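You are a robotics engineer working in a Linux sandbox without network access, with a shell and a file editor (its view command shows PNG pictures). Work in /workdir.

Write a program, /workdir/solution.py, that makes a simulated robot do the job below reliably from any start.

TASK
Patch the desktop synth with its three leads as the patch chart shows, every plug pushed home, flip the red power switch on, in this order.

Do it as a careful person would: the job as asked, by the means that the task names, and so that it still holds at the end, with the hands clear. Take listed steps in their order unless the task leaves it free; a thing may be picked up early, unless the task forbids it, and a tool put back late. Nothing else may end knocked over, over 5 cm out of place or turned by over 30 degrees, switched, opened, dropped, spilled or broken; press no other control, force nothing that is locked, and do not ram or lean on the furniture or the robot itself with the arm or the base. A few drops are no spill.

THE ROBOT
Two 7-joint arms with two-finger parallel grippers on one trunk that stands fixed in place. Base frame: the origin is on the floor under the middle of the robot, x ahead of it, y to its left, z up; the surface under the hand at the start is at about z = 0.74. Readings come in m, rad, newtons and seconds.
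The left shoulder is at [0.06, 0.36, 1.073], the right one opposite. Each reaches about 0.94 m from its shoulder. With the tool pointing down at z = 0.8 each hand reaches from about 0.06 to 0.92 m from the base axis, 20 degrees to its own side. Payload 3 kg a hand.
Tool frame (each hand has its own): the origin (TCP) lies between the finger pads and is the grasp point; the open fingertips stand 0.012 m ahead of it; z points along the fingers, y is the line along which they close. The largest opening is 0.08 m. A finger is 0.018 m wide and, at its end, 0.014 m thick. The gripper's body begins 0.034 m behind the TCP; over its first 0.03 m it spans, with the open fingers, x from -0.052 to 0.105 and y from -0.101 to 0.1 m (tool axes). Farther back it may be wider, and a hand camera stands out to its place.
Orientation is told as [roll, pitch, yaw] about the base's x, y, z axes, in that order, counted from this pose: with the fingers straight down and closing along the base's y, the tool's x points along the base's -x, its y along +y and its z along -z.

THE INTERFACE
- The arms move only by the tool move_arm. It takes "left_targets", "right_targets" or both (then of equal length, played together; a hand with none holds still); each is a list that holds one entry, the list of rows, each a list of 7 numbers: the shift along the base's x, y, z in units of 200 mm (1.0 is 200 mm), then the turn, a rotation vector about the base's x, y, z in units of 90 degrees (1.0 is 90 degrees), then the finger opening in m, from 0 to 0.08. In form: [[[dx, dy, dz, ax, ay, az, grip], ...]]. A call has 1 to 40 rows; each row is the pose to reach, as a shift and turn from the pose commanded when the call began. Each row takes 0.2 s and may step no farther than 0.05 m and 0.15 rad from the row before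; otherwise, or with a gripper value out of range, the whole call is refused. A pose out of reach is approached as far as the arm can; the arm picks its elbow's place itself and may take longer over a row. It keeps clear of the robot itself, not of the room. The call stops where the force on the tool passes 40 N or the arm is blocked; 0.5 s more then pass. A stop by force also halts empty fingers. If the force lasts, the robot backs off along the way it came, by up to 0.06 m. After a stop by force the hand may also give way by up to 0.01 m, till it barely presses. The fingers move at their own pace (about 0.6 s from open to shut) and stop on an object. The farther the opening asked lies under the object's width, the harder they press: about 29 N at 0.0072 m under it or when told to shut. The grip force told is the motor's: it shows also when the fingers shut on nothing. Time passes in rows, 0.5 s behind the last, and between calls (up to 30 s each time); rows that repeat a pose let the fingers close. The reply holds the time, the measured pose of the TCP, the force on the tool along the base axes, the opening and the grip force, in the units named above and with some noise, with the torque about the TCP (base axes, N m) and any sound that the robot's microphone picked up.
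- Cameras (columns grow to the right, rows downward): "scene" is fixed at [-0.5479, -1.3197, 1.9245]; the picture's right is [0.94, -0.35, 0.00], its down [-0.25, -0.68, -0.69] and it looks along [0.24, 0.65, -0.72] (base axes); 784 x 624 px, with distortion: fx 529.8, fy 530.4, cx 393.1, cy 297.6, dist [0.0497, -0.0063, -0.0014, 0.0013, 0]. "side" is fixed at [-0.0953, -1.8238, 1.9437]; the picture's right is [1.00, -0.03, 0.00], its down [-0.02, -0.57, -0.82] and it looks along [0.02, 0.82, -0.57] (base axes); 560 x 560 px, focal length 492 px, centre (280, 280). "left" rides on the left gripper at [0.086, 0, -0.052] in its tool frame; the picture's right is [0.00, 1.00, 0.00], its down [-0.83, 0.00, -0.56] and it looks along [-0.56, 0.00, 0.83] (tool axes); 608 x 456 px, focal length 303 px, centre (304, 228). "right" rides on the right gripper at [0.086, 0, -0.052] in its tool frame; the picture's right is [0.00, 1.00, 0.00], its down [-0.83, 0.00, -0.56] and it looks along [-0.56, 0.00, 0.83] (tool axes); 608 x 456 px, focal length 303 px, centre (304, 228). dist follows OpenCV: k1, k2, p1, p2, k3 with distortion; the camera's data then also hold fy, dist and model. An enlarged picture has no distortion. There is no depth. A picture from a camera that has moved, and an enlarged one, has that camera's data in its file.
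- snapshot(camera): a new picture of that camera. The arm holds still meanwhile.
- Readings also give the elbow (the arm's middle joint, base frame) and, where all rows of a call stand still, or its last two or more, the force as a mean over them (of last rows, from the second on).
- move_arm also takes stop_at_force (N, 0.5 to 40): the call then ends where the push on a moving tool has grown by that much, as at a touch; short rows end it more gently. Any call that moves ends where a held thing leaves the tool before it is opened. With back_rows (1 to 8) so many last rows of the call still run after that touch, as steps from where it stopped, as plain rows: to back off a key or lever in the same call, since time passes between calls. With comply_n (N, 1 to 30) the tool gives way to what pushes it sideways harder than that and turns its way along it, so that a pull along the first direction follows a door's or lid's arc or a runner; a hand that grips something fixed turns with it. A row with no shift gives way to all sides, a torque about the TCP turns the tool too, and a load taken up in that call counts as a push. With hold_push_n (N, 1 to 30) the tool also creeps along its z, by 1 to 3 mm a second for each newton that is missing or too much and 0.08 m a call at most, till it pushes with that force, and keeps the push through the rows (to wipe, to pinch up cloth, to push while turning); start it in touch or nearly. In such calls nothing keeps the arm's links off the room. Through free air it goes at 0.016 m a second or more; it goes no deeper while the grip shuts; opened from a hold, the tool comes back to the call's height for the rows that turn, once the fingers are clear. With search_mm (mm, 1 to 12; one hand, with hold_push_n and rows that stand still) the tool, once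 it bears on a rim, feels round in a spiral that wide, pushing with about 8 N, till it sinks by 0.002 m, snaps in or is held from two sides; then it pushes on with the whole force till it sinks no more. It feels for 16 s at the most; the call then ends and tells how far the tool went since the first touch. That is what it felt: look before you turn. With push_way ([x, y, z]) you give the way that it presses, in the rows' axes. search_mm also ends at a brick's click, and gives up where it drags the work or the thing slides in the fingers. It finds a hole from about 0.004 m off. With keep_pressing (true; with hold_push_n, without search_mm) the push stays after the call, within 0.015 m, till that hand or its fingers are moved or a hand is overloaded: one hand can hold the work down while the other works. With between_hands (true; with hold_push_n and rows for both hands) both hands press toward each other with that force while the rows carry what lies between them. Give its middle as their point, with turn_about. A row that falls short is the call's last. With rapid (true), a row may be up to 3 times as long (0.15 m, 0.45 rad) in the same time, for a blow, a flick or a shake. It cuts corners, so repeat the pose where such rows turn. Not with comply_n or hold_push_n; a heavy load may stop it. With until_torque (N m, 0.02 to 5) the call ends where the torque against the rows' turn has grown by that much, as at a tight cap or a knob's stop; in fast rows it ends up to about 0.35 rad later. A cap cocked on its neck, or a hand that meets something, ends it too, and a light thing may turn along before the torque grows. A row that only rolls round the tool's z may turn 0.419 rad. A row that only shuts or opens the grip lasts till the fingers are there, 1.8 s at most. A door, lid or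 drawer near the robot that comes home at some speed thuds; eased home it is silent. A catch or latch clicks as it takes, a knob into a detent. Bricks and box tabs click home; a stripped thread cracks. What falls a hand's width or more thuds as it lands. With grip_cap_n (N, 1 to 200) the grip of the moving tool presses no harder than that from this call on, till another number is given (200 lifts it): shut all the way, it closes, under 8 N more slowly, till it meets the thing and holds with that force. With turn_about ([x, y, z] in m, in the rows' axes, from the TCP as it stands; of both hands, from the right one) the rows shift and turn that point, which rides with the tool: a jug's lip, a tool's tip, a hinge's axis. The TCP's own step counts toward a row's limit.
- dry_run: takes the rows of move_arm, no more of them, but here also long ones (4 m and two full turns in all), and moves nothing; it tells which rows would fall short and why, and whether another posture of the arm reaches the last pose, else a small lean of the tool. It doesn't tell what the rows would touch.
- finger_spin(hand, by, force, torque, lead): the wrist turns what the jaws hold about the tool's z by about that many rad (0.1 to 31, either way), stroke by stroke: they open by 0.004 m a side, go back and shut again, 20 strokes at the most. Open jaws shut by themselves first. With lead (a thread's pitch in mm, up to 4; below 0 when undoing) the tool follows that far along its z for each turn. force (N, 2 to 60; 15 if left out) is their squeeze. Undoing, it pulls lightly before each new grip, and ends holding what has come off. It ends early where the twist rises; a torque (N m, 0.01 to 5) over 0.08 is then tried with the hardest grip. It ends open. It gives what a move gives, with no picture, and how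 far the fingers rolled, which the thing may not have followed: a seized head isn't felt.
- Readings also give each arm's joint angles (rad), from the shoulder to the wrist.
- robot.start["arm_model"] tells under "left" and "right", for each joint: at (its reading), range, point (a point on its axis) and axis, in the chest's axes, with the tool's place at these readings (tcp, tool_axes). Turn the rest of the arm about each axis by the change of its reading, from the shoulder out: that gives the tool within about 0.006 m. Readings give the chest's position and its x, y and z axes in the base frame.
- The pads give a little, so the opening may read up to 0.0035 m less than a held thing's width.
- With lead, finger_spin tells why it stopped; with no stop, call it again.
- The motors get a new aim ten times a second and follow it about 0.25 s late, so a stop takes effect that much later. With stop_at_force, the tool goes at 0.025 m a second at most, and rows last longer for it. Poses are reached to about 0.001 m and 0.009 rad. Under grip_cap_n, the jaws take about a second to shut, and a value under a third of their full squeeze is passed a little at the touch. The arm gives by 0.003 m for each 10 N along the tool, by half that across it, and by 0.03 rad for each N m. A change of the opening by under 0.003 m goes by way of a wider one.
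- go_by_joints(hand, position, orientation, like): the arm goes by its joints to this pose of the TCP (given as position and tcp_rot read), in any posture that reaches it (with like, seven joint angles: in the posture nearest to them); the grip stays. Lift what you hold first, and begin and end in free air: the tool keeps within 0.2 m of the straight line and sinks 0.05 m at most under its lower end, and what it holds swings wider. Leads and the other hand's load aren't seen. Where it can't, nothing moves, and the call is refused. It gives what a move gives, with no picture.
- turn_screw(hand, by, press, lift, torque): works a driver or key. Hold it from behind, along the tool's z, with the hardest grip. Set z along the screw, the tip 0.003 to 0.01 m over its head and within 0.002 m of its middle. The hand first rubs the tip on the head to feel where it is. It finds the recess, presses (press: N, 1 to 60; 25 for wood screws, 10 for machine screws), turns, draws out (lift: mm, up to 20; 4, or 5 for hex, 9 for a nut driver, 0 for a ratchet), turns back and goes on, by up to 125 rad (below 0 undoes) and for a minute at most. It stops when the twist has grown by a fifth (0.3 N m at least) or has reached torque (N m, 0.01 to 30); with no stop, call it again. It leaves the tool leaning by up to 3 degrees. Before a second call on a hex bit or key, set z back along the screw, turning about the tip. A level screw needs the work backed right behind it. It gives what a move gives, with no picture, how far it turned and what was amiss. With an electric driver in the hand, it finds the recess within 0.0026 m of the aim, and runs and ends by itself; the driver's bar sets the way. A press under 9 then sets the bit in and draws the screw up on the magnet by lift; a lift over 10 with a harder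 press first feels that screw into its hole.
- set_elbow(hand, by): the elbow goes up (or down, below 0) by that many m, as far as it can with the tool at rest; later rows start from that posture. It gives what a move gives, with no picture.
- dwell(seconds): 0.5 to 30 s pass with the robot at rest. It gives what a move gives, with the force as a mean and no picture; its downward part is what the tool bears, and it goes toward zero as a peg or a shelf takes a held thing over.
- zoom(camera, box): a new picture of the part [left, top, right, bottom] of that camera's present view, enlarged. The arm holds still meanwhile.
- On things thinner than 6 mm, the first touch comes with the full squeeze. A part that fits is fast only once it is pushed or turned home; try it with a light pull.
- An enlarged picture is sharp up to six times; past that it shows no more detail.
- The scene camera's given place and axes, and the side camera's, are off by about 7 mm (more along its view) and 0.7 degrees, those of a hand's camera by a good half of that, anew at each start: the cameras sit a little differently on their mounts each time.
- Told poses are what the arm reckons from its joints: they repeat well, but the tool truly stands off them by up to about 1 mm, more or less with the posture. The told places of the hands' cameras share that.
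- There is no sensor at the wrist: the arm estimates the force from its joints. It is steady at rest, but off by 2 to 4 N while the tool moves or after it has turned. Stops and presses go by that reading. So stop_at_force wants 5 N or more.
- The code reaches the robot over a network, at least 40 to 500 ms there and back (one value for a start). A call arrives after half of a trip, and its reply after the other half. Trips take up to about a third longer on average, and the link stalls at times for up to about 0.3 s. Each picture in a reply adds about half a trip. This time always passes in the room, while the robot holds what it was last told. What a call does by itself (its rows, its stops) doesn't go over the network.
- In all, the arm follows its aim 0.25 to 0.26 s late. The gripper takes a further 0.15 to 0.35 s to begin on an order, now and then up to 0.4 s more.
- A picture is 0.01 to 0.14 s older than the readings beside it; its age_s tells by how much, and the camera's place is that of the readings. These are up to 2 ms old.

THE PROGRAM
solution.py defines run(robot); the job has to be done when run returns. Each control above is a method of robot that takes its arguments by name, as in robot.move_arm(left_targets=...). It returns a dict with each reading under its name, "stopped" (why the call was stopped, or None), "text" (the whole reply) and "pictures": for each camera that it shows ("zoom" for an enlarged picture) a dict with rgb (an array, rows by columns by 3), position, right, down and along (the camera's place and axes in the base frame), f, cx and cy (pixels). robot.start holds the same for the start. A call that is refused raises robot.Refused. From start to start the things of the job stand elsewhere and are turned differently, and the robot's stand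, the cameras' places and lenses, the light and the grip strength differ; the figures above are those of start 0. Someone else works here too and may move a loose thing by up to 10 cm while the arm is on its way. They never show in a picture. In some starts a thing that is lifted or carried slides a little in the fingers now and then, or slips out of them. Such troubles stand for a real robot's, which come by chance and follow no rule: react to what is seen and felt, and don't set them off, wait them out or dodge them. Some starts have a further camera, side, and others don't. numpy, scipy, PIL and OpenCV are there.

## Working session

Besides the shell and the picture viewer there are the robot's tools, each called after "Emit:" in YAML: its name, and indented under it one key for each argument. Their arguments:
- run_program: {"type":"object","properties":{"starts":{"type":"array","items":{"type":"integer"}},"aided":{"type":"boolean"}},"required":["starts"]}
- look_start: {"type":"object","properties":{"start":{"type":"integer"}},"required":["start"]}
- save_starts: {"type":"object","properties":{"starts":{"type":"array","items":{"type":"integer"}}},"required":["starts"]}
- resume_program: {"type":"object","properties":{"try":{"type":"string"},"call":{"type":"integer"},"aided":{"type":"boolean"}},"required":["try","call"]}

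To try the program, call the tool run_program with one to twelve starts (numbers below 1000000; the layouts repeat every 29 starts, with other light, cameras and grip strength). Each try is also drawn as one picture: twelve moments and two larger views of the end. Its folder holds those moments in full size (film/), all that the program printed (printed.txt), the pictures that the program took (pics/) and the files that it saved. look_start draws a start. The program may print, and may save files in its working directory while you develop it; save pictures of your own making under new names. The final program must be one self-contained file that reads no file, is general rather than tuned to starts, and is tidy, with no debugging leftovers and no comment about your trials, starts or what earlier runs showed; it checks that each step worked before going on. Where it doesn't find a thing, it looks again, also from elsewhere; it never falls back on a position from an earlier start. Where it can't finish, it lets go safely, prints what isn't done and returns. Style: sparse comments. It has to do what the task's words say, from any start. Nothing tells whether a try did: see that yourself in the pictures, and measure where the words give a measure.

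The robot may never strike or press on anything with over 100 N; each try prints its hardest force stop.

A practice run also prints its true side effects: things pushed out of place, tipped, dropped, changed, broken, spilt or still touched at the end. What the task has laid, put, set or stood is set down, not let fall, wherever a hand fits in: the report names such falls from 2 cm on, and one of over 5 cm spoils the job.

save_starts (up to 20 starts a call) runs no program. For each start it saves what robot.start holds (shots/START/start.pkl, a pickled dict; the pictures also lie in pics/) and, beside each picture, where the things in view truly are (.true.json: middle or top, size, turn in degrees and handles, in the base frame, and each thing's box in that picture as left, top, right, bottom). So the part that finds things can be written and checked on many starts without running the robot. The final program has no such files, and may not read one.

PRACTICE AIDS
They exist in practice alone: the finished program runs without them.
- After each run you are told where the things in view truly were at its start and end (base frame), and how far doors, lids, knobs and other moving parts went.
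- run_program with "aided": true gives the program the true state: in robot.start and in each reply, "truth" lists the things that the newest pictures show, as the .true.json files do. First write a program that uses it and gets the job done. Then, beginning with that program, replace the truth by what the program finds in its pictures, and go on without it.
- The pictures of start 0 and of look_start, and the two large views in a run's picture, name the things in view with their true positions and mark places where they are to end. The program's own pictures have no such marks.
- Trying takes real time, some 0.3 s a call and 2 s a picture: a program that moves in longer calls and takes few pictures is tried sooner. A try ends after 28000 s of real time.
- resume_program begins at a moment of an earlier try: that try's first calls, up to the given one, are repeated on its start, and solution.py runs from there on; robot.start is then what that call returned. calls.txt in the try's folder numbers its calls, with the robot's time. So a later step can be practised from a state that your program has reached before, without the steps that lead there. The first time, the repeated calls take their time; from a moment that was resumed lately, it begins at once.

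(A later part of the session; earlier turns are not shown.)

```bash
cd /workdir && cat dev/rig.py dev/room.py
```

```text
TOOL_DOWN = np.diag([-1.0, 1.0, -1.0])
SHOULDER, WRIST = np.array([0.06, 0.36, 1.073]), np.array([0, 0, -0.207])
LEAN, CARRY_LEAN = np.radians([30, 10])
OTHER = {"left": "right", "right": "left"}
CAMERA = Pose([0.087, 0, -0.052], np.array([[0, 1, 0], [-0.827, 0, -0.562], [-0.562, 0, 0.827]]).T)


def hand_pose(position, yaw=0.0, lean=0.0, roll=0.0):
    """The fingers point down and `lean` toward `yaw`; the camera trails behind them."""
    return Pose(position, Rotation.from_euler("ZXY", [yaw, roll, -lean]).as_matrix() @ TOOL_DOWN)


def rotation_between(start, end):
    return Rotation.from_matrix(end.R @ start.R.T).as_rotvec()


def gap(start, end):
    return np.linalg.norm(end.p - start.p), np.linalg.norm(rotation_between(start, end))


def between(start, end, share):
    return Pose(start.p + (end.p - start.p) * share, turn(rotation_between(start, end) * share) @ start.R)


def yaw_of(pose):
    return heading(np.cross(pose.R[:, 1], UP))


def arm_span(hand, pose):
    return pose.to_base(WRIST) - SHOULDER * [1, SIDE[hand], 1]


def stretch(hand, pose):
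    """The share of the arm's comfortable reach that a pose takes."""
    x, y, z = arm_span(hand, pose)
    return np.hypot(np.hypot(x, y) - 0.088, z) / 0.705


def twist(hand, pose):
    """The share of the wrist's comfortable turn that a pose takes."""
    outward = SIDE[hand] * (yaw_of(pose) - heading(arm_span(hand, pose)))
    return max(outward / np.radians(100), abs(yaw_of(pose)) / np.radians(165))


def reaches(hand, pose):
    return stretch(hand, pose) < 1 and twist(hand, pose) < 1


def eased(hand, pose):
    """Near the shoulder a leaning hand cramps the wrist, so there it travels more upright."""
    return pose if stretch(hand, pose) > 0.75 else hand_pose(pose.p, yaw_of(pose), CARRY_LEAN)


def within_reach(hand, pose):
    while stretch(hand, pose) > 0.99 and pose.p[0] > 0.3:
        pose = pose.shifted([-0.005, 0, 0])
    return pose


class Chain:
    """An arm's kinematics, to foresee the postures that a path leads it through."""

    def __init__(self, model, chest):
        self.rest, self.range = np.array(model["at"]), np.array(model["range"])
        self.points, self.axes = np.add(model["point"], chest), [unit(np.array(axis)) for axis in model["axis"]]
        self.tool = Pose(np.add(model["tcp"], chest), np.transpose(model["tool_axes"]))

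    def state(self, joints):
        """The tool's pose and the Jacobian."""
        link, points, axes = Pose(np.zeros(3), np.eye(3)), [], []
        for point, axis, rotation in zip(self.points, self.axes, turn(self.axes * (joints - self.rest)[:, None])):
            points.append(link.to_base(point))
            axes.append(link.R @ axis)
            link = Pose(link.to_base(point - rotation @ point), link.R @ rotation)
        tool = Pose(link.to_base(self.tool.p), link.R @ self.tool.R)
        return tool, np.hstack([np.cross(axes, tool.p - points), axes]).T

    def toward(self, joints, target):
        """The least change of the joints that brings the tool to a nearby pose, and how freely it moves there."""
        tool, jacobian = self.state(joints)
        error = np.r_[target.p - tool.p, rotation_between(tool, target)]
        square = jacobian @ jacobian.T + 1e-5 * np.eye(6)
        return joints + jacobian.T @ np.linalg.solve(square, error), np.sqrt(np.linalg.eigvalsh(square)[0])

    def margins(self, joints):
        return np.minimum(joints - self.range[:, 0], self.range[:, 1] - joints)

    def strain(self, joints, path):
        """How near a path takes the arm to its joints' ends, a singular posture, a flipped wrist or a low elbow."""
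        strains = []
        for target in path:
            joints, freedom = self.toward(joints, target)
            strains.append(10 * np.maximum(0, 0.22 - self.margins(joints)).sum() + 30 * max(0, 0.06 - freedom)
                           + 0.5 * abs(joints[2]) + 0.3 * abs(joints[4]) + max(0, abs(joints[4]) - 1.0))
        return (max(strains) + np.mean(strains)) / 2

    def swing(self, joints, way):
        """The postures that follow as the elbow swings one way while the tool stays."""
        tool, postures = self.state(joints)[0], []
        drift = way * np.array([1, 0, -1, 0, 0.5, 0, 0])
        for _ in range(24):
            idle = np.linalg.svd(self.state(joints)[1])[2][-1]
            drift = idle * np.sign(idle @ drift)
            margin = self.margins(joints).min()
            joints = self.toward(self.toward(joints + 0.15 * drift, tool)[0], tool)[0]
            if self.margins(joints).min() < min(0.1, margin):
                break
            postures.append(joints)
        return postures[1::2]


class Arms:
    """Moves the hands to poses in the base frame and takes their pictures."""

    def __init__(self, robot):
        self.robot = robot
        self.reply = robot.start
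        self.aim = {hand: self.pose(hand) for hand in SIDE}
        self.grip = {hand: min(0.08, self.width(hand)) for hand in SIDE}
        self.mount = {hand: np.zeros(6) for hand in SIDE}
        self.chain = {hand: Chain(robot.start["arm_model"][hand], robot.start["chest position"]) for hand in SIDE}
        self.heard = ""
        self.snagged = False

    def pose(self, hand):
        axes = Rotation.from_euler("xyz", self.reply[hand + "_tcp_rot"]).as_matrix() @ TOOL_DOWN
        return Pose(self.reply[hand + "_position"], axes)

    def width(self, hand):
        return self.reply[hand + "_width"]

    def joints(self, hand):
        return np.array(self.reply[hand + "_joint angles"])

    def prepare(self, hand, waypoints, gain=0.15):
        """In free air, swing the elbow to where it suits the path ahead."""
        chain, joints = self.chain[hand], self.joints(hand)
        path = [row[hand] for row in self.rows({hand: waypoints}, 0.03, 0.1)]
        best, least = [], chain.strain(joints, path) - gain
        for postures in (chain.swing(joints, way) for way in (1, -1) if least > 0.25):
            for count, posture in enumerate(postures, 1):
                strain = chain.strain(posture, path)
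                if strain < least:
                    best, least = postures[:count], strain
        pose = self.aim[hand]
        for posture in best[::-3][::-1]:
            self.go_by_joints(hand, pose, posture)

    def go_by_joints(self, hand, pose, posture):
        orientation = Rotation.from_matrix(pose.R @ TOOL_DOWN).as_euler("xyz")
        try:
            self.reply = self.robot.go_by_joints(hand=hand, position=pose.p.tolist(), orientation=orientation.tolist(),
                                                 like=posture.tolist())
        except self.robot.Refused:
            return
        self.take_bearings([hand])

    def rows(self, paths, step, angle):
        rows, starts = [], {hand: self.aim[hand] for hand in paths}
        for waypoints in zip(*paths.values()):
            ends = dict(zip(paths, waypoints))
            gaps = np.array([gap(starts[hand], ends[hand]) for hand in paths]) / [step, angle]
            count = int(np.ceil(gaps.max() - 1e-6))
            rows += [{hand: between(starts[hand], ends[hand], k / count) for hand in paths} for k in range(1, count + 1)]
            starts = ends
        return rows or [starts]

    def move_together(self, paths, step=0.04, angle=0.14, settle=0, **options):
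        """Follow each hand's waypoints; tells whether the hands got there."""
        rows = self.rows(paths, step, angle)
        rows += rows[-1:] * settle
        for first in range(0, len(rows), 40):
            batch = rows[first:first + 40]
            targets = {hand + "_targets": [[self.command(hand, row[hand]) for row in batch]] for hand in paths}
            self.aim.update(batch[-1])
            self.reply = self.robot.move_arm(**targets, **options)
            self.heard += "".join(line for line in self.reply["text"].splitlines() if line.startswith("heard"))
            if self.reply["stopped"] or any(self.is_short(hand) for hand in paths):
                self.take_bearings(paths)
                return False
        if settle > 1:
            self.take_bearings(paths)
        return True

    def command(self, hand, pose):
        start = self.aim[hand]
        return np.r_[(pose.p - start.p) / 0.2, rotation_between(start, pose) / (np.pi / 2), self.grip[hand]].tolist()

    def is_short(self, hand):
        distance, angle = gap(self.pose(hand), self.aim[hand])
        return distance > 0.012 or angle > 0.08

    def take_bearings(self, hands):
        self.aim.update({hand: self.pose(hand) for hand in hands})

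    def move(self, hand, *waypoints, grip=None, **options):
        if grip is not None:
            self.grip[hand] = grip
        return self.move_together({hand: waypoints}, **options)

    def ease(self, hand, *waypoints, force=7):
        """Move slowly; give up, with a little slack, where the hand is held back twice at one place."""
        self.snagged = False
        for waypoint in waypoints:
            start, snags = self.aim[hand], []
            while not self.move(hand, waypoint, step=0.005, angle=0.06, stop_at_force=force):
                here = self.aim[hand]
                if not self.reply["stopped"]:
                    return False
                self.move(hand, between(here, start, 0.015 / max(0.015, np.dot(gap(here, start), [1, 0.05]))), step=0.008)
                self.snagged = len(snags) > 3 or any(np.dot(gap(snag, here), [1, 0.05]) < 0.012 for snag in snags)
                if self.snagged:
                    return False
                snags.append(here)
        return True

    def set_grip(self, hand, opening):
        for _ in range(3):
            if self.move(hand, self.aim[hand], grip=opening):
                return

    def look(self, hand):
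        return View(self.robot.snapshot(camera=hand)["pictures"][hand], hand, self.mount[hand])

    def look_closely(self, hand, point, half_width):
        local = CAMERA.to_local(self.pose(hand).to_local(point))
        lens = self.robot.start["pictures"][hand]
        size = np.array(lens["rgb"].shape[1::-1])
        half = size / size[0] * np.clip(lens["f"] * half_width / local[2], size[0] / 12, size[0] / 2.2)
        centre = np.clip(size / 2 + lens["f"] * local[:2] / local[2], half, size - half)
        box = np.r_[centre - half, centre + half].round().astype(int).tolist()
        return View(self.robot.zoom(camera=hand, box=box)["pictures"]["zoom"], hand, self.mount[hand])


def box_surface(*ranges):
    axes = [np.linspace(low, high, int(np.ceil(abs(high - low) / 0.007)) + 1) for low, high in ranges]
    points = np.array(list(itertools.product(*axes)))
    return points[((points == points.min(0)) | (points == points.max(0))).any(1)]


# The gripper in its tool frame: palm, body, connector, camera, its bracket and the wrist; then one finger.
GRIPPER = np.concatenate([box_surface(*box) for box in (
    ((-0.021, 0.021), (-0.103, 0.103), (-0.06, -0.036)), ((-0.03, 0.03), (-0.1, 0.1), (-0.115, -0.06)),
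    ((-0.052, -0.028), (-0.017, 0.017), (-0.084, -0.047)), ((0.072, 0.108), (-0.02, 0.02), (-0.083, -0.049)),
    ((0.03, 0.072), (-0.008, 0.008), (-0.083, -0.06)), ((-0.045, 0.045), (-0.045, 0.045), (-0.16, -0.115)))])
FINGER = np.concatenate([box_surface((-0.009, 0.009), (0, 0.014), (-0.008, 0.012)),
                         box_surface((-0.0105, 0.0105), (0, 0.02), (-0.02, -0.008)),
                         box_surface((-0.0105, 0.0105), (0, 0.027), (-0.036, -0.02))])


def bare_bench(view):
    """The pixels that show wood or a lead."""
    shades = np.log(cv2.GaussianBlur(view.rgb, (0, 0), 1.2) + 4)
    tint = -np.diff(shades, axis=2)
    wood = np.median(tint[:len(tint) // 3].reshape(-1, 2), axis=0)
    bare = ((np.abs(tint - wood) < [0.13, 0.24]).all(2) & (tint.sum(2) > wood.sum() - 0.18)
            & (shades[..., 0] > np.median(shades[..., 0]) - 1.3))
    return np.max([bare] + [view.mask(colour) for colour in COLOURS], axis=0).astype(np.float32)


def off_synth(synth, points):
    x, y, _ = np.moveaxis(synth.to_local(points), -1, 0)
    return np.maximum(np.abs(x - SYNTH_DEPTH / 2) - SYNTH_DEPTH / 2, np.abs(y) - SYNTH_HALF_WIDTH)


class Relief:
    """How high things stand on the bench, with a margin; whatever isn't recognised counts as tall."""

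    CELL, TALL, TRAY = 0.002, 0.17, 0.032

    def __init__(self, views, synth, taken):
        grid = bench_grid(self.CELL, 0)
        x, y, _ = np.moveaxis(synth.to_local(grid), 2, 0)
        away = off_synth(synth, grid)
        bare = np.max([view.sample(bare_bench(view), grid) for view in views], axis=0) > 0.5
        red = np.max([view.sample(view.mask("red"), grid) for view in views], axis=0) > 0.5
        tray = cv2.morphologyEx((red & ~bare).astype(np.uint8), cv2.MORPH_OPEN, disc(2))
        tray = cv2.morphologyEx(tray, cv2.MORPH_CLOSE, disc(12))
        other = ~bare & (tray == 0) & (away > 0) & (grid[..., 0] > 0.45)
        other = cv2.morphologyEx(other.astype(np.uint8), cv2.MORPH_OPEN, disc(7))
        self.heights = np.maximum(self.TRAY * cv2.dilate(tray, disc(3)), self.TALL * cv2.dilate(other, disc(8)))
        self.add(away < 0.007, SYNTH_HEIGHT + np.where(x > 0.02, 0.028, 0.006))
        self.open = (self.heights < self.TALL) & (away > -0.002) & (grid[..., 0] < 1)
        self.cables = np.zeros_like(self.heights)
        for jack in taken:
            _, across, height = JACKS[jack]
            behind = -x - BARREL - BOOT
            self.add((np.abs(y - across) < 0.009) & (x < 0) & (behind < 0.002), height + 0.009)
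            stub = (np.abs(y - across) < 0.005) & (behind > 0)
            self.cables[stub] = height - 0.6 * behind[stub]

    def add(self, cells, height):
        self.heights = np.maximum(self.heights, cells * height)

    def cells(self, points):
        index = np.rint((np.asarray(points) - BENCH_CORNER)[..., :2] / self.CELL).astype(int)
        return tuple(np.moveaxis(np.clip(index, 0, np.array(self.heights.shape) - 1), -1, 0))

    def height(self, points):
        return self.heights[self.cells(points)]

    def is_open(self, points):
        """Whether a lead could lie there."""
        return self.open[self.cells(points)]

    def with_plugs(self, plugs):
        relief = copy.copy(self)
        for rear, front, radius in ((-0.014, 0.014, 3), (-0.03, 0.044, 2)):
            marks = np.zeros(self.heights.shape, np.uint8)
            for plug in plugs:
                marks[self.cells(plug.at(np.arange(rear, front, 0.001)))] = 1
            relief.add(cv2.dilate(marks, disc(radius)), 0.01)
        return relief

    def widened(self, by):
        relief = copy.copy(self)
        relief.heights = cv2.dilate(self.heights, disc(round(by / self.CELL)))
        return relief

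    def clearance(self, pose, opening):
        """How far the gripper stays above solid things, and above the cables that leave the seated plugs."""
        finger = FINGER + [0, opening / 2, 0]
        points = pose.to_base(np.concatenate([GRIPPER, finger, finger * [1, -1, 1]]))
        cells, rise = self.cells(points), points[:, 2] - BENCH
        return (rise - self.heights[cells]).min(), (rise - self.cables[cells]).min()
```

```bash
cd /workdir && sed -n 1,400p dev/act.py
```

```text
GRIP_BACK = 0.011
TRAVEL_HEIGHT, HANG_HEIGHT = 0.22, 0.38
OVERVIEWS = ((0.56, 0.22), (0.47, 0.16), (0.62, 0.3))
GENTLY = {"step": 0.005, "angle": 0.06, "stop_at_force": 13}
CREEP = {"step": 0.0015, "stop_at_force": 8}


class Setback(Exception):
    """A step didn't work."""


class Tangle(Exception):
    """A hand can't leave without dragging a lead along."""


class Grasp:
    """A way to take a plug or a stretch of cable off the bench."""

    def __init__(self, hand, rod, skew, lean, slack, by_pin=False):
        self.hand, self.rod, self.skew, self.lean = hand, rod, skew, lean
        self.is_plug = isinstance(rod, Plug)
        self.along, self.thickness = 0.0, CABLE
        if self.is_plug:
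            self.along, self.thickness = ((BARREL + PIN) / 2, 2 * PIN_RADIUS) if by_pin else (-GRIP_BACK, 2 * BARREL_RADIUS)
        self.opening = self.thickness / abs(np.cos(skew)) + 0.021 * abs(np.tan(skew)) + slack
        self.pose = self.pose_at(rod.at(self.along), heading(rod.axis) + skew)
        self.risk = 0.0
        self.cost = (abs(np.sin(skew)) * 3 + (0.015 - slack) * 40 + 0.1 * (hand == "left")
                     + 2 * max(0, twist(hand, self.pose) - 0.7) + 10 * max(0, abs(stretch(hand, self.pose) - 0.74) - 0.21))

    def pose_at(self, spot, yaw):
        fingertips = 0.012 * np.cos(self.lean) + 0.0095 * abs(np.sin(self.lean)) + (0.0007 if self.is_plug else 0.0002)
        return hand_pose([*spot[:2], BENCH + fingertips], yaw, self.lean)


class Lead:
    """What a view shows of a lead: its loose plugs and its cable."""

    def __init__(self, view, colour, seated, relief):
        self.view, self.colour = view, colour
        self.plugs = [plug for plug in find_plugs(view, colour, seated) if relief.is_open(plug.centre)][:2 - len(seated)]
        self.cable = [rod for rod in find_cable(view, colour) if relief.is_open(rod.centre)
                      and all(np.linalg.norm(rod.centre - plug.centre) > 0.035 for plug in self.plugs)]

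    def side_of(self, plug):
        """1 if the lead curls round to this plug's left, else -1."""
        rest = [other.at(-0.1) for other in self.plugs if other is not plug] or [rod.centre for rod in self.cable + [plug]]
        return 1 if (np.mean(rest, axis=0) - plug.centre) @ np.cross(UP, plug.axis) > 0 else -1

    def plug_of(self, rod):
        """The plug that a part of the lead runs to."""
        return min(self.plugs, key=lambda plug: np.linalg.norm(plug.at(np.arange(0, -0.12, -0.004)) - rod.centre, axis=1).min())

    def parting(self, plug):
        """The way across this plug that leads off the other one, and whether the two lie too close for the fingers."""
        across = np.cross(plug.axis, UP)
        for other in self.plugs:
            if other is not plug:
                offset = plug.centre - other.centre
                return across * np.sign(offset @ across), np.linalg.norm(offset) < 0.036
        return across * self.side_of(plug), False

    def underfoot(self, grasp):
        """The share of the fingertips that would come down on some lead."""
        tips = grasp.pose.to_base([[x, way * (grasp.opening / 2 + y), 0.012] for x in np.linspace(-0.009, 0.009, 7)
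                                   for y in np.linspace(0, 0.014, 6) for way in (1, -1)])
        tips[:, 2] = BENCH + 0.003
        return sum((self.view.sample(self.view.mask(colour), tips) > 0.5).mean() for colour in COLOURS)


class Job:
    def __init__(self, robot):
        self.arms = Arms(robot)
        self.synth = self.chart = self.relief = self.views = None
        self.plugged = {}
        self.gaps = {}
        self.snapped = set()
        self.pushes = dict.fromkeys(JACKS, 0)
        self.held = None
        self.misses = []
        self.viewpoint = 0
        self.powered = False

    def work(self):
        self.attempt(self.study_chart)
        for hand in SIDE:
            self.attempt(self.calibrate, hand)
        for _ in range(4):
            for jack, colour in self.patches():
                if jack not in self.plugged:
                    self.attempt(self.patch, jack, colour, tries=8)
                if not self.is_home(jack):
                    self.attempt(self.press_home, jack)
            self.attempt(self.check_plugs)
            if all(self.is_home(jack) for jack, _ in self.patches()):
                self.attempt(self.switch_on)
                return

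    def attempt(self, step, *arguments, tries=4):
        self.misses = []
        for self.viewpoint in range(tries):
            try:
                return step(*arguments)
            except Setback:
                self.put_down()
                if self.viewpoint == tries - 1:
                    raise

    def patches(self):
        """Jacks and their colours. The lower row goes first, as the gripper needs the room above it."""
        order = ["LFO OUT", "AMP OUT", "OSC OUT", "FILTER OUT", "FILTER CUTOFF", "AMP IN", "FILTER IN", "LFO RATE", "OSC PITCH"]
        return [(jack, colour) for jack in order for colour in COLOURS if jack in self.chart[colour]]

    def undone(self):
        if self.chart is None:
            return ["all three leads", "the power switch"]
        plugs = [f"the {colour} plug in {jack}" for jack, colour in self.patches() if not self.is_home(jack)]
        return plugs + ["the power switch"] * (not self.powered)

    # Getting about

    def facing(self, place, yaw=0.0, lean=LEAN):
        return hand_pose(self.synth.to_base(place), heading(self.synth.R[:, 0]) + yaw, lean)

    def above(self, pose, height=TRAVEL_HEIGHT):
        return pose.shifted(UP * max(0, BENCH + height - pose.p[2]))

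    def fly(self, hand, pose, grip, then=(), settle=0):
        """Take one hand to a pose in free air, ready for the waypoints to follow, and the other out of its way."""
        arms, idle = self.arms, OTHER[hand]
        path = [self.above(arms.aim[hand]), pose]
        aside = [self.above(arms.aim[idle]), hand_pose([0.42, 0.55 * SIDE[idle], BENCH + 0.36])]
        arms.prepare(hand, [*path, *then])
        arms.grip[hand] = grip
        if not arms.move_together({hand: path, idle: aside}, settle=settle):
            raise Setback("the way is blocked")

    def lower(self, hand, pose, settle=0):
        if not self.arms.move(hand, pose, settle=settle, **GENTLY):
            raise Setback("the hand met something")

    def lookout(self, hand, viewpoint):
        x, y = OVERVIEWS[viewpoint % len(OVERVIEWS)]
        if len(self.plugged) >= len(COLOURS):
            x = np.clip(x + self.synth.p[0] - 0.77, 0.36, 0.62)
        return hand_pose([x, y * SIDE[hand], BENCH + 0.38], lean=-0.175)

    def clear_hands(self, viewpoint=0):
        arms = self.arms
        low = {hand: [self.above(pose)] for hand, pose in arms.aim.items() if pose.p[2] < BENCH + TRAVEL_HEIGHT - 0.01}
        if low:
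            arms.move_together(low, step=0.025)
        arms.grip = dict.fromkeys(SIDE, 0.08)
        lookouts = {hand: self.lookout(hand, viewpoint) for hand in SIDE}
        for hand in SIDE:
            arms.prepare(hand, [lookouts[hand]], gain=1.5)
        arrived = arms.move_together({hand: [lookouts[hand]] for hand in SIDE}, settle=2)
        for hand in sorted(SIDE, key=lambda hand: arms.aim[hand].p[1] * SIDE[hand]):
            if not arrived or np.abs(arms.joints(hand)[[2, 4]]).max() > 1.0:
                arms.go_by_joints(hand, lookouts[hand], arms.chain[hand].rest)
                arms.move(hand, lookouts[hand], settle=2)

    # Looking

    def survey(self):
        for viewpoint in range(self.viewpoint, self.viewpoint + len(OVERVIEWS)):
            self.clear_hands(viewpoint)
            self.views = [self.arms.look(hand) for hand in SIDE]
            if self.locate_synth(self.views):
                self.relief = Relief(self.views, self.synth, self.plugged)
                return
        raise Setback("the synth isn't in sight")

    def locate_synth(self, views):
        rough = find_synth(views)
        if rough:
            self.synth = max((track_synth(view, rough, 0.015, self.plugged) for view in views), key=lambda fit: fit[1])[0]
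        return rough is not None

    def follow_synth(self, view, reach):
        """Update the synth's pose if the view confirms it."""
        synth, count = track_synth(view, self.synth, reach, self.plugged)
        if count:
            self.synth = track_synth(view, synth, 0.003, self.plugged)[0]
        return count > 0

    def study_chart(self):
        self.survey()
        hand = list(SIDE)[self.viewpoint % 2]
        place = [-0.05 - 0.03 * self.viewpoint, 0, 0.36]
        self.fly(hand, within_reach(hand, self.facing(place, lean=np.radians(25))), 0.08, settle=2)
        self.chart = read_chart(self.arms.look(hand), self.synth)
        if self.chart is None:
            raise Setback("the chart can't be read")

    def calibrate(self, hand):
        if self.viewpoint:
            self.survey()
        side, back = SIDE[hand], 0.01 * self.viewpoint
        views = []
        for place, yaw, lean in (([-0.05, 0, 0.17], 0, 0), ([-0.07, 0.09 * side, 0.17], -0.6 * side, 0.4)):
            self.fly(hand, within_reach(hand, self.facing(np.subtract(place, [back, 0, 0]), yaw, lean)), 0.08, settle=3)
            views.append(self.arms.look(hand))
        if not sees_switch(views[-1], self.synth, 0.02):
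            raise Setback("the synth has moved")
        low = self.facing([-0.07 - back, 0, 0.09])
        self.arms.move(hand, self.above(low, 0.17))
        self.lower(hand, low, settle=3)
        views.append(self.arms.look(hand))
        fit = calibrate(views, self.synth)
        if fit is None:
            raise Setback("the jacks don't show clearly")
        self.synth, self.arms.mount[hand] = fit

    def anchor(self, colour):
        return next((jack for jack, plug in self.plugged.items() if plug == colour), None)

    def spots_of(self, colour):
        grid = bench_grid(0.002, 0.004)
        spots = np.concatenate([grid[view.sample(view.mask(colour), grid) > 0.5] for view in self.views])
        return spots[self.relief.is_open(spots)]

    def inspect(self, colour):
        spots = self.spots_of(colour)[::3]
        if len(spots) < 10:
            raise Setback(f"the {colour} lead isn't in sight")
        near = np.linalg.norm(spots[:, None] - spots, axis=2) < 0.2
        spots = spots[near[near.sum(1).argmax()]]
        middle = np.percentile(spots, [3, 97], axis=0).mean(0)
        seated = [seated_plug(self.synth, jack) for jack, plug in self.plugged.items() if plug == colour]
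        leads = []
        for hand in sorted(SIDE, key=lambda hand: -SIDE[hand] * middle[1]):
            leads.append(Lead(self.arms.look_closely(hand, middle, 0.2), colour, seated, self.relief))
            if len(leads[-1].plugs) + len(seated) == 2:
                break
        return max(leads, key=lambda lead: len(lead.plugs))

    def check_plugs(self):
        """Measure from above which plugs are home; a doubtful one is looked at by both hands."""
        gaps, present = dict.fromkeys(self.plugged, np.inf), set()
        for hand in sorted(SIDE, key=lambda hand: -SIDE[hand] * self.synth.to_base([0, -0.08, 0])[1]):
            self.survey()
            place = [-0.07, 0.03 if hand == "left" else -0.05, 0.2]
            self.fly(hand, within_reach(hand, self.facing(place, lean=-0.1)), 0.08, settle=3)
            view = self.arms.look_closely(hand, self.synth.to_base([-0.02, 0, 0.055]), 0.18)
            self.follow_synth(view, 0.006)
            for jack, colour in self.plugged.items():
                gaps[jack] = min(gaps[jack], standing_out(view, self.synth, jack, colour))
                if gaps[jack] < PIN:
                    self.gaps[jack] = gaps[jack]
                if gaps[jack] < PIN or sees_plug(view, self.synth, jack, colour):
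                    present.add(jack)
            if max(gaps.values(), default=0) < PIN and all(map(self.is_home, self.plugged)):
                break
        self.plugged = {jack: colour for jack, colour in self.plugged.items() if jack in present}

    def is_home(self, jack):
        """A plug counts as home once it has snapped in, or shows no gap after several firm pushes."""
        if jack not in self.plugged:
            return False
        return self.gaps[jack] < 0.0025 if jack in self.snapped else self.gaps[jack] < 0.001 and self.pushes[jack] > 2

    # Picking up

    def patch(self, jack, colour):
        for moves in range(6):
            self.survey()
            stray = self.stray_lead(colour) if moves + self.viewpoint < 2 else None
            if stray:
                self.fetch(stray, stray.plugs, jack)
                continue
            lead = self.inspect(colour)
            pinch = self.pinch(lead)
            if pinch:
                self.free(lead, pinch)
                continue
            plugs = self.wanted_plugs(lead, jack) if max(moves - 1, self.viewpoint) < 2 else lead.plugs
            grasp = self.best_grasp(self.plug_grasps(plugs, jack), lead)
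            if grasp is None or (grasp.risk > 0.9 and moves == 0 and self.viewpoint % 3 < 2):
                self.fetch(lead, plugs, jack)
                continue
            self.bring(grasp, jack, lead)
            self.insert(grasp, jack, colour)
            return
        raise Setback(f"the {colour} plug can't be got at")

    def stray_lead(self, colour):
        """Another lead whose free end would be trapped once this one's loop is closed."""
        for jack, other in reversed(self.plugged.items()):
            if self.anchor(colour) and other != colour and list(self.plugged.values()).count(other) == 1:
                lead = self.inspect(other)
                ends = [end for plug in lead.plugs for end in (plug.centre, plug.tip)]
                if any((self.synth.to_local(end) - JACKS[jack])[1] * self.roomy_side(jack) < 0 for end in ends):
                    return lead
        return None

    def pinch(self, lead):
        """The place where the synth stands on a loose lead, which then shows in two pieces; else None."""
        grid = bench_grid(0.002, 0.002)
        away = off_synth(self.synth, grid)
        cable = (lead.view.sample(lead.view.mask(lead.colour), grid) > 0.3) & (away > -0.004)
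        _, labels, stats, _ = cv2.connectedComponentsWithStats(cv2.dilate(cable.astype(np.uint8), disc(1)))
        touching = cable & (away < 0.005) & (stats[labels, cv2.CC_STAT_AREA] > 60)
        if self.anchor(lead.colour) or len(np.unique(labels[touching])) < 2:
            return None
        return Rod(grid[touching].mean(0), -self.synth.R[:, 0])

    def free(self, lead, pinch):
        """Pull a lead out from under the synth while the other hand holds the synth down."""
        arms = self.arms
        hand = "left" if self.synth.to_local(pinch.centre)[1] > 0 else "right"
        helper, side = OTHER[hand], -SIDE[hand]
        grasp = self.best_grasp([g for g in self.any_grasps(self.handles(lead), [pinch]) if g.hand == hand], lead)
        if grasp is None:
            raise Setback(f"the {lead.colour} lead is stuck under the synth")
        x, y, _ = self.synth.to_local(grasp.pose.p)
        start = grasp.pose.shifted(0.006 * UP)
        goal = start.shifted(pinch.axis * (x + 0.05 + 1.3 * np.linalg.norm(start.p - pinch.centre)))
        self.pick(grasp, lead, [goal])
        for across in np.linspace(np.clip(y + 0.17 * side, -0.08, 0.08), 0.14 * side, 8):
            press = self.facing([0.103, across, SYNTH_HEIGHT + 0.018], -0.7 * side, 0.3)
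            if reaches(helper, press):
                break
        arms.move(helper, within_reach(helper, self.above(press)), grip=0.0)
        arms.ease(helper, press)
        arms.move(helper, arms.aim[helper], settle=10, hold_push_n=20, keep_pressing=True)
        arms.move(hand, start, goal, step=0.003, stop_at_force=22)
        arms.move(helper, arms.aim[helper].shifted(0.05 * UP), step=0.01)
        self.put_down(arms.aim[hand].shifted(-0.006 * UP))

    def roomy_side(self, jack):
        """The side of a jack where a lead's free end is least in the way."""
        offsets = [JACKS[other][1] - JACKS[jack][1] for other, _ in self.patches() if other in OUTPUTS and other != jack]
        return -np.sign(min(offsets, key=abs))

    def wanted_plugs(self, lead, jack):
        return [plug for plug in lead.plugs if lead.side_of(plug) == self.roomy_side(jack)] or lead.plugs

    def holders(self, jack):
        return [hand for hand in SIDE if reaches(hand, self.facing(JACKS[jack] + [-0.015, 0, 0], lean=0.45))]

    def plug_grasps(self, plugs, jack, skews=(0, 10, -10, 20, -20, 30, -30), slacks=(0.015, 0.007)):
        leans = [LEAN] if jack in OUTPUTS else [LEAN, np.radians(18)]
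        for hand, plug, skew, lean, slack in itertools.product(self.holders(jack), plugs, skews, leans, slacks):
            grasp = Grasp(hand, plug, np.radians(skew), lean, slack)
            grasp.cost += LEAN - lean
            yield grasp

    def handles(self, lead):
        """The parts that a lead can be dragged by; of a seated lead, only its free end."""
        if not self.anchor(lead.colour):
            return lead.plugs + lead.cable
        return lead.plugs + [rod for rod in lead.cable for plug in lead.plugs
                             if np.linalg.norm(rod.centre - plug.at(-0.055)) < 0.02]

    @staticmethod
    def any_grasps(rods, plugs):
        for rod in rods:
            remoteness = min((np.linalg.norm(rod.centre - plug.centre) for plug in plugs), default=0)
            holds = [(skew, False) for skew in (0, 25, -25, 50, -50)]
            if isinstance(rod, Plug):
                holds = [(skew, False) for skew in (0, 15, -15, 30, -30)] + [(0, True)]
            for hand, (skew, by_pin), flip, lean in itertools.product(SIDE, holds, (0, 180), (0.1, LEAN)):
                grasp = Grasp(hand, rod, np.radians(skew + flip), lean, 0.011 if by_pin else 0.015, by_pin)
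                grasp.cost += 5 * remoteness + 0.5 * lean + 0.3 * (not grasp.is_plug)
                yield grasp

    def best_grasp(self, grasps, lead):
        best, best_cost, reliefs = None, np.inf, {}
        for grasp in sorted(grasps, key=lambda grasp: grasp.cost):
            if grasp.cost > best_cost:
                break
            if not reaches(grasp.hand, grasp.pose):
                continue
            others = tuple(plug for plug in lead.plugs if plug is not grasp.rod)
            if others not in reliefs:
                reliefs[others] = self.relief.with_plugs(others)
            solid, cables = reliefs[others].clearance(grasp.pose, grasp.opening)
            repeats = sum(hand == grasp.hand and np.dot(gap(pose, grasp.pose), [1, 0.1]) < 0.015 for hand, pose in self.misses)
            hemmed_in = grasp.along < 0 and lead.parting(grasp.rod)[1]
            grasp.risk = 50 * max(0, -cables) + 4 * lead.underfoot(grasp) + repeats + hemmed_in
            grasp.cost += grasp.risk
            if solid > -0.001 and grasp.cost < best_cost:
                best, best_cost = grasp, grasp.cost
        return best

    def straddle(self, grasp, lead, then):
        """Set the open fingers down on either side of a plug or cable."""
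        arms, hand = self.arms, grasp.hand
        self.misses.append((hand, grasp.pose))
        hover, near = eased(hand, self.above(grasp.pose, 0.19)), grasp.pose.shifted(UP * 0.075)
        self.fly(hand, hover, grasp.opening, [near, grasp.pose, *then])
        self.lower(hand, near, settle=2)
        pose = self.aim_again(grasp, lead, arms.look_closely(hand, grasp.rod.centre, 0.09))
        if arms.move(hand, pose.shifted(UP * 0.04), pose.shifted(UP * 0.016), **GENTLY):
            arms.move(hand, pose, **CREEP)
        if arms.pose(hand).p[2] > pose.p[2] + 0.005:
            self.let_go(hand)
```

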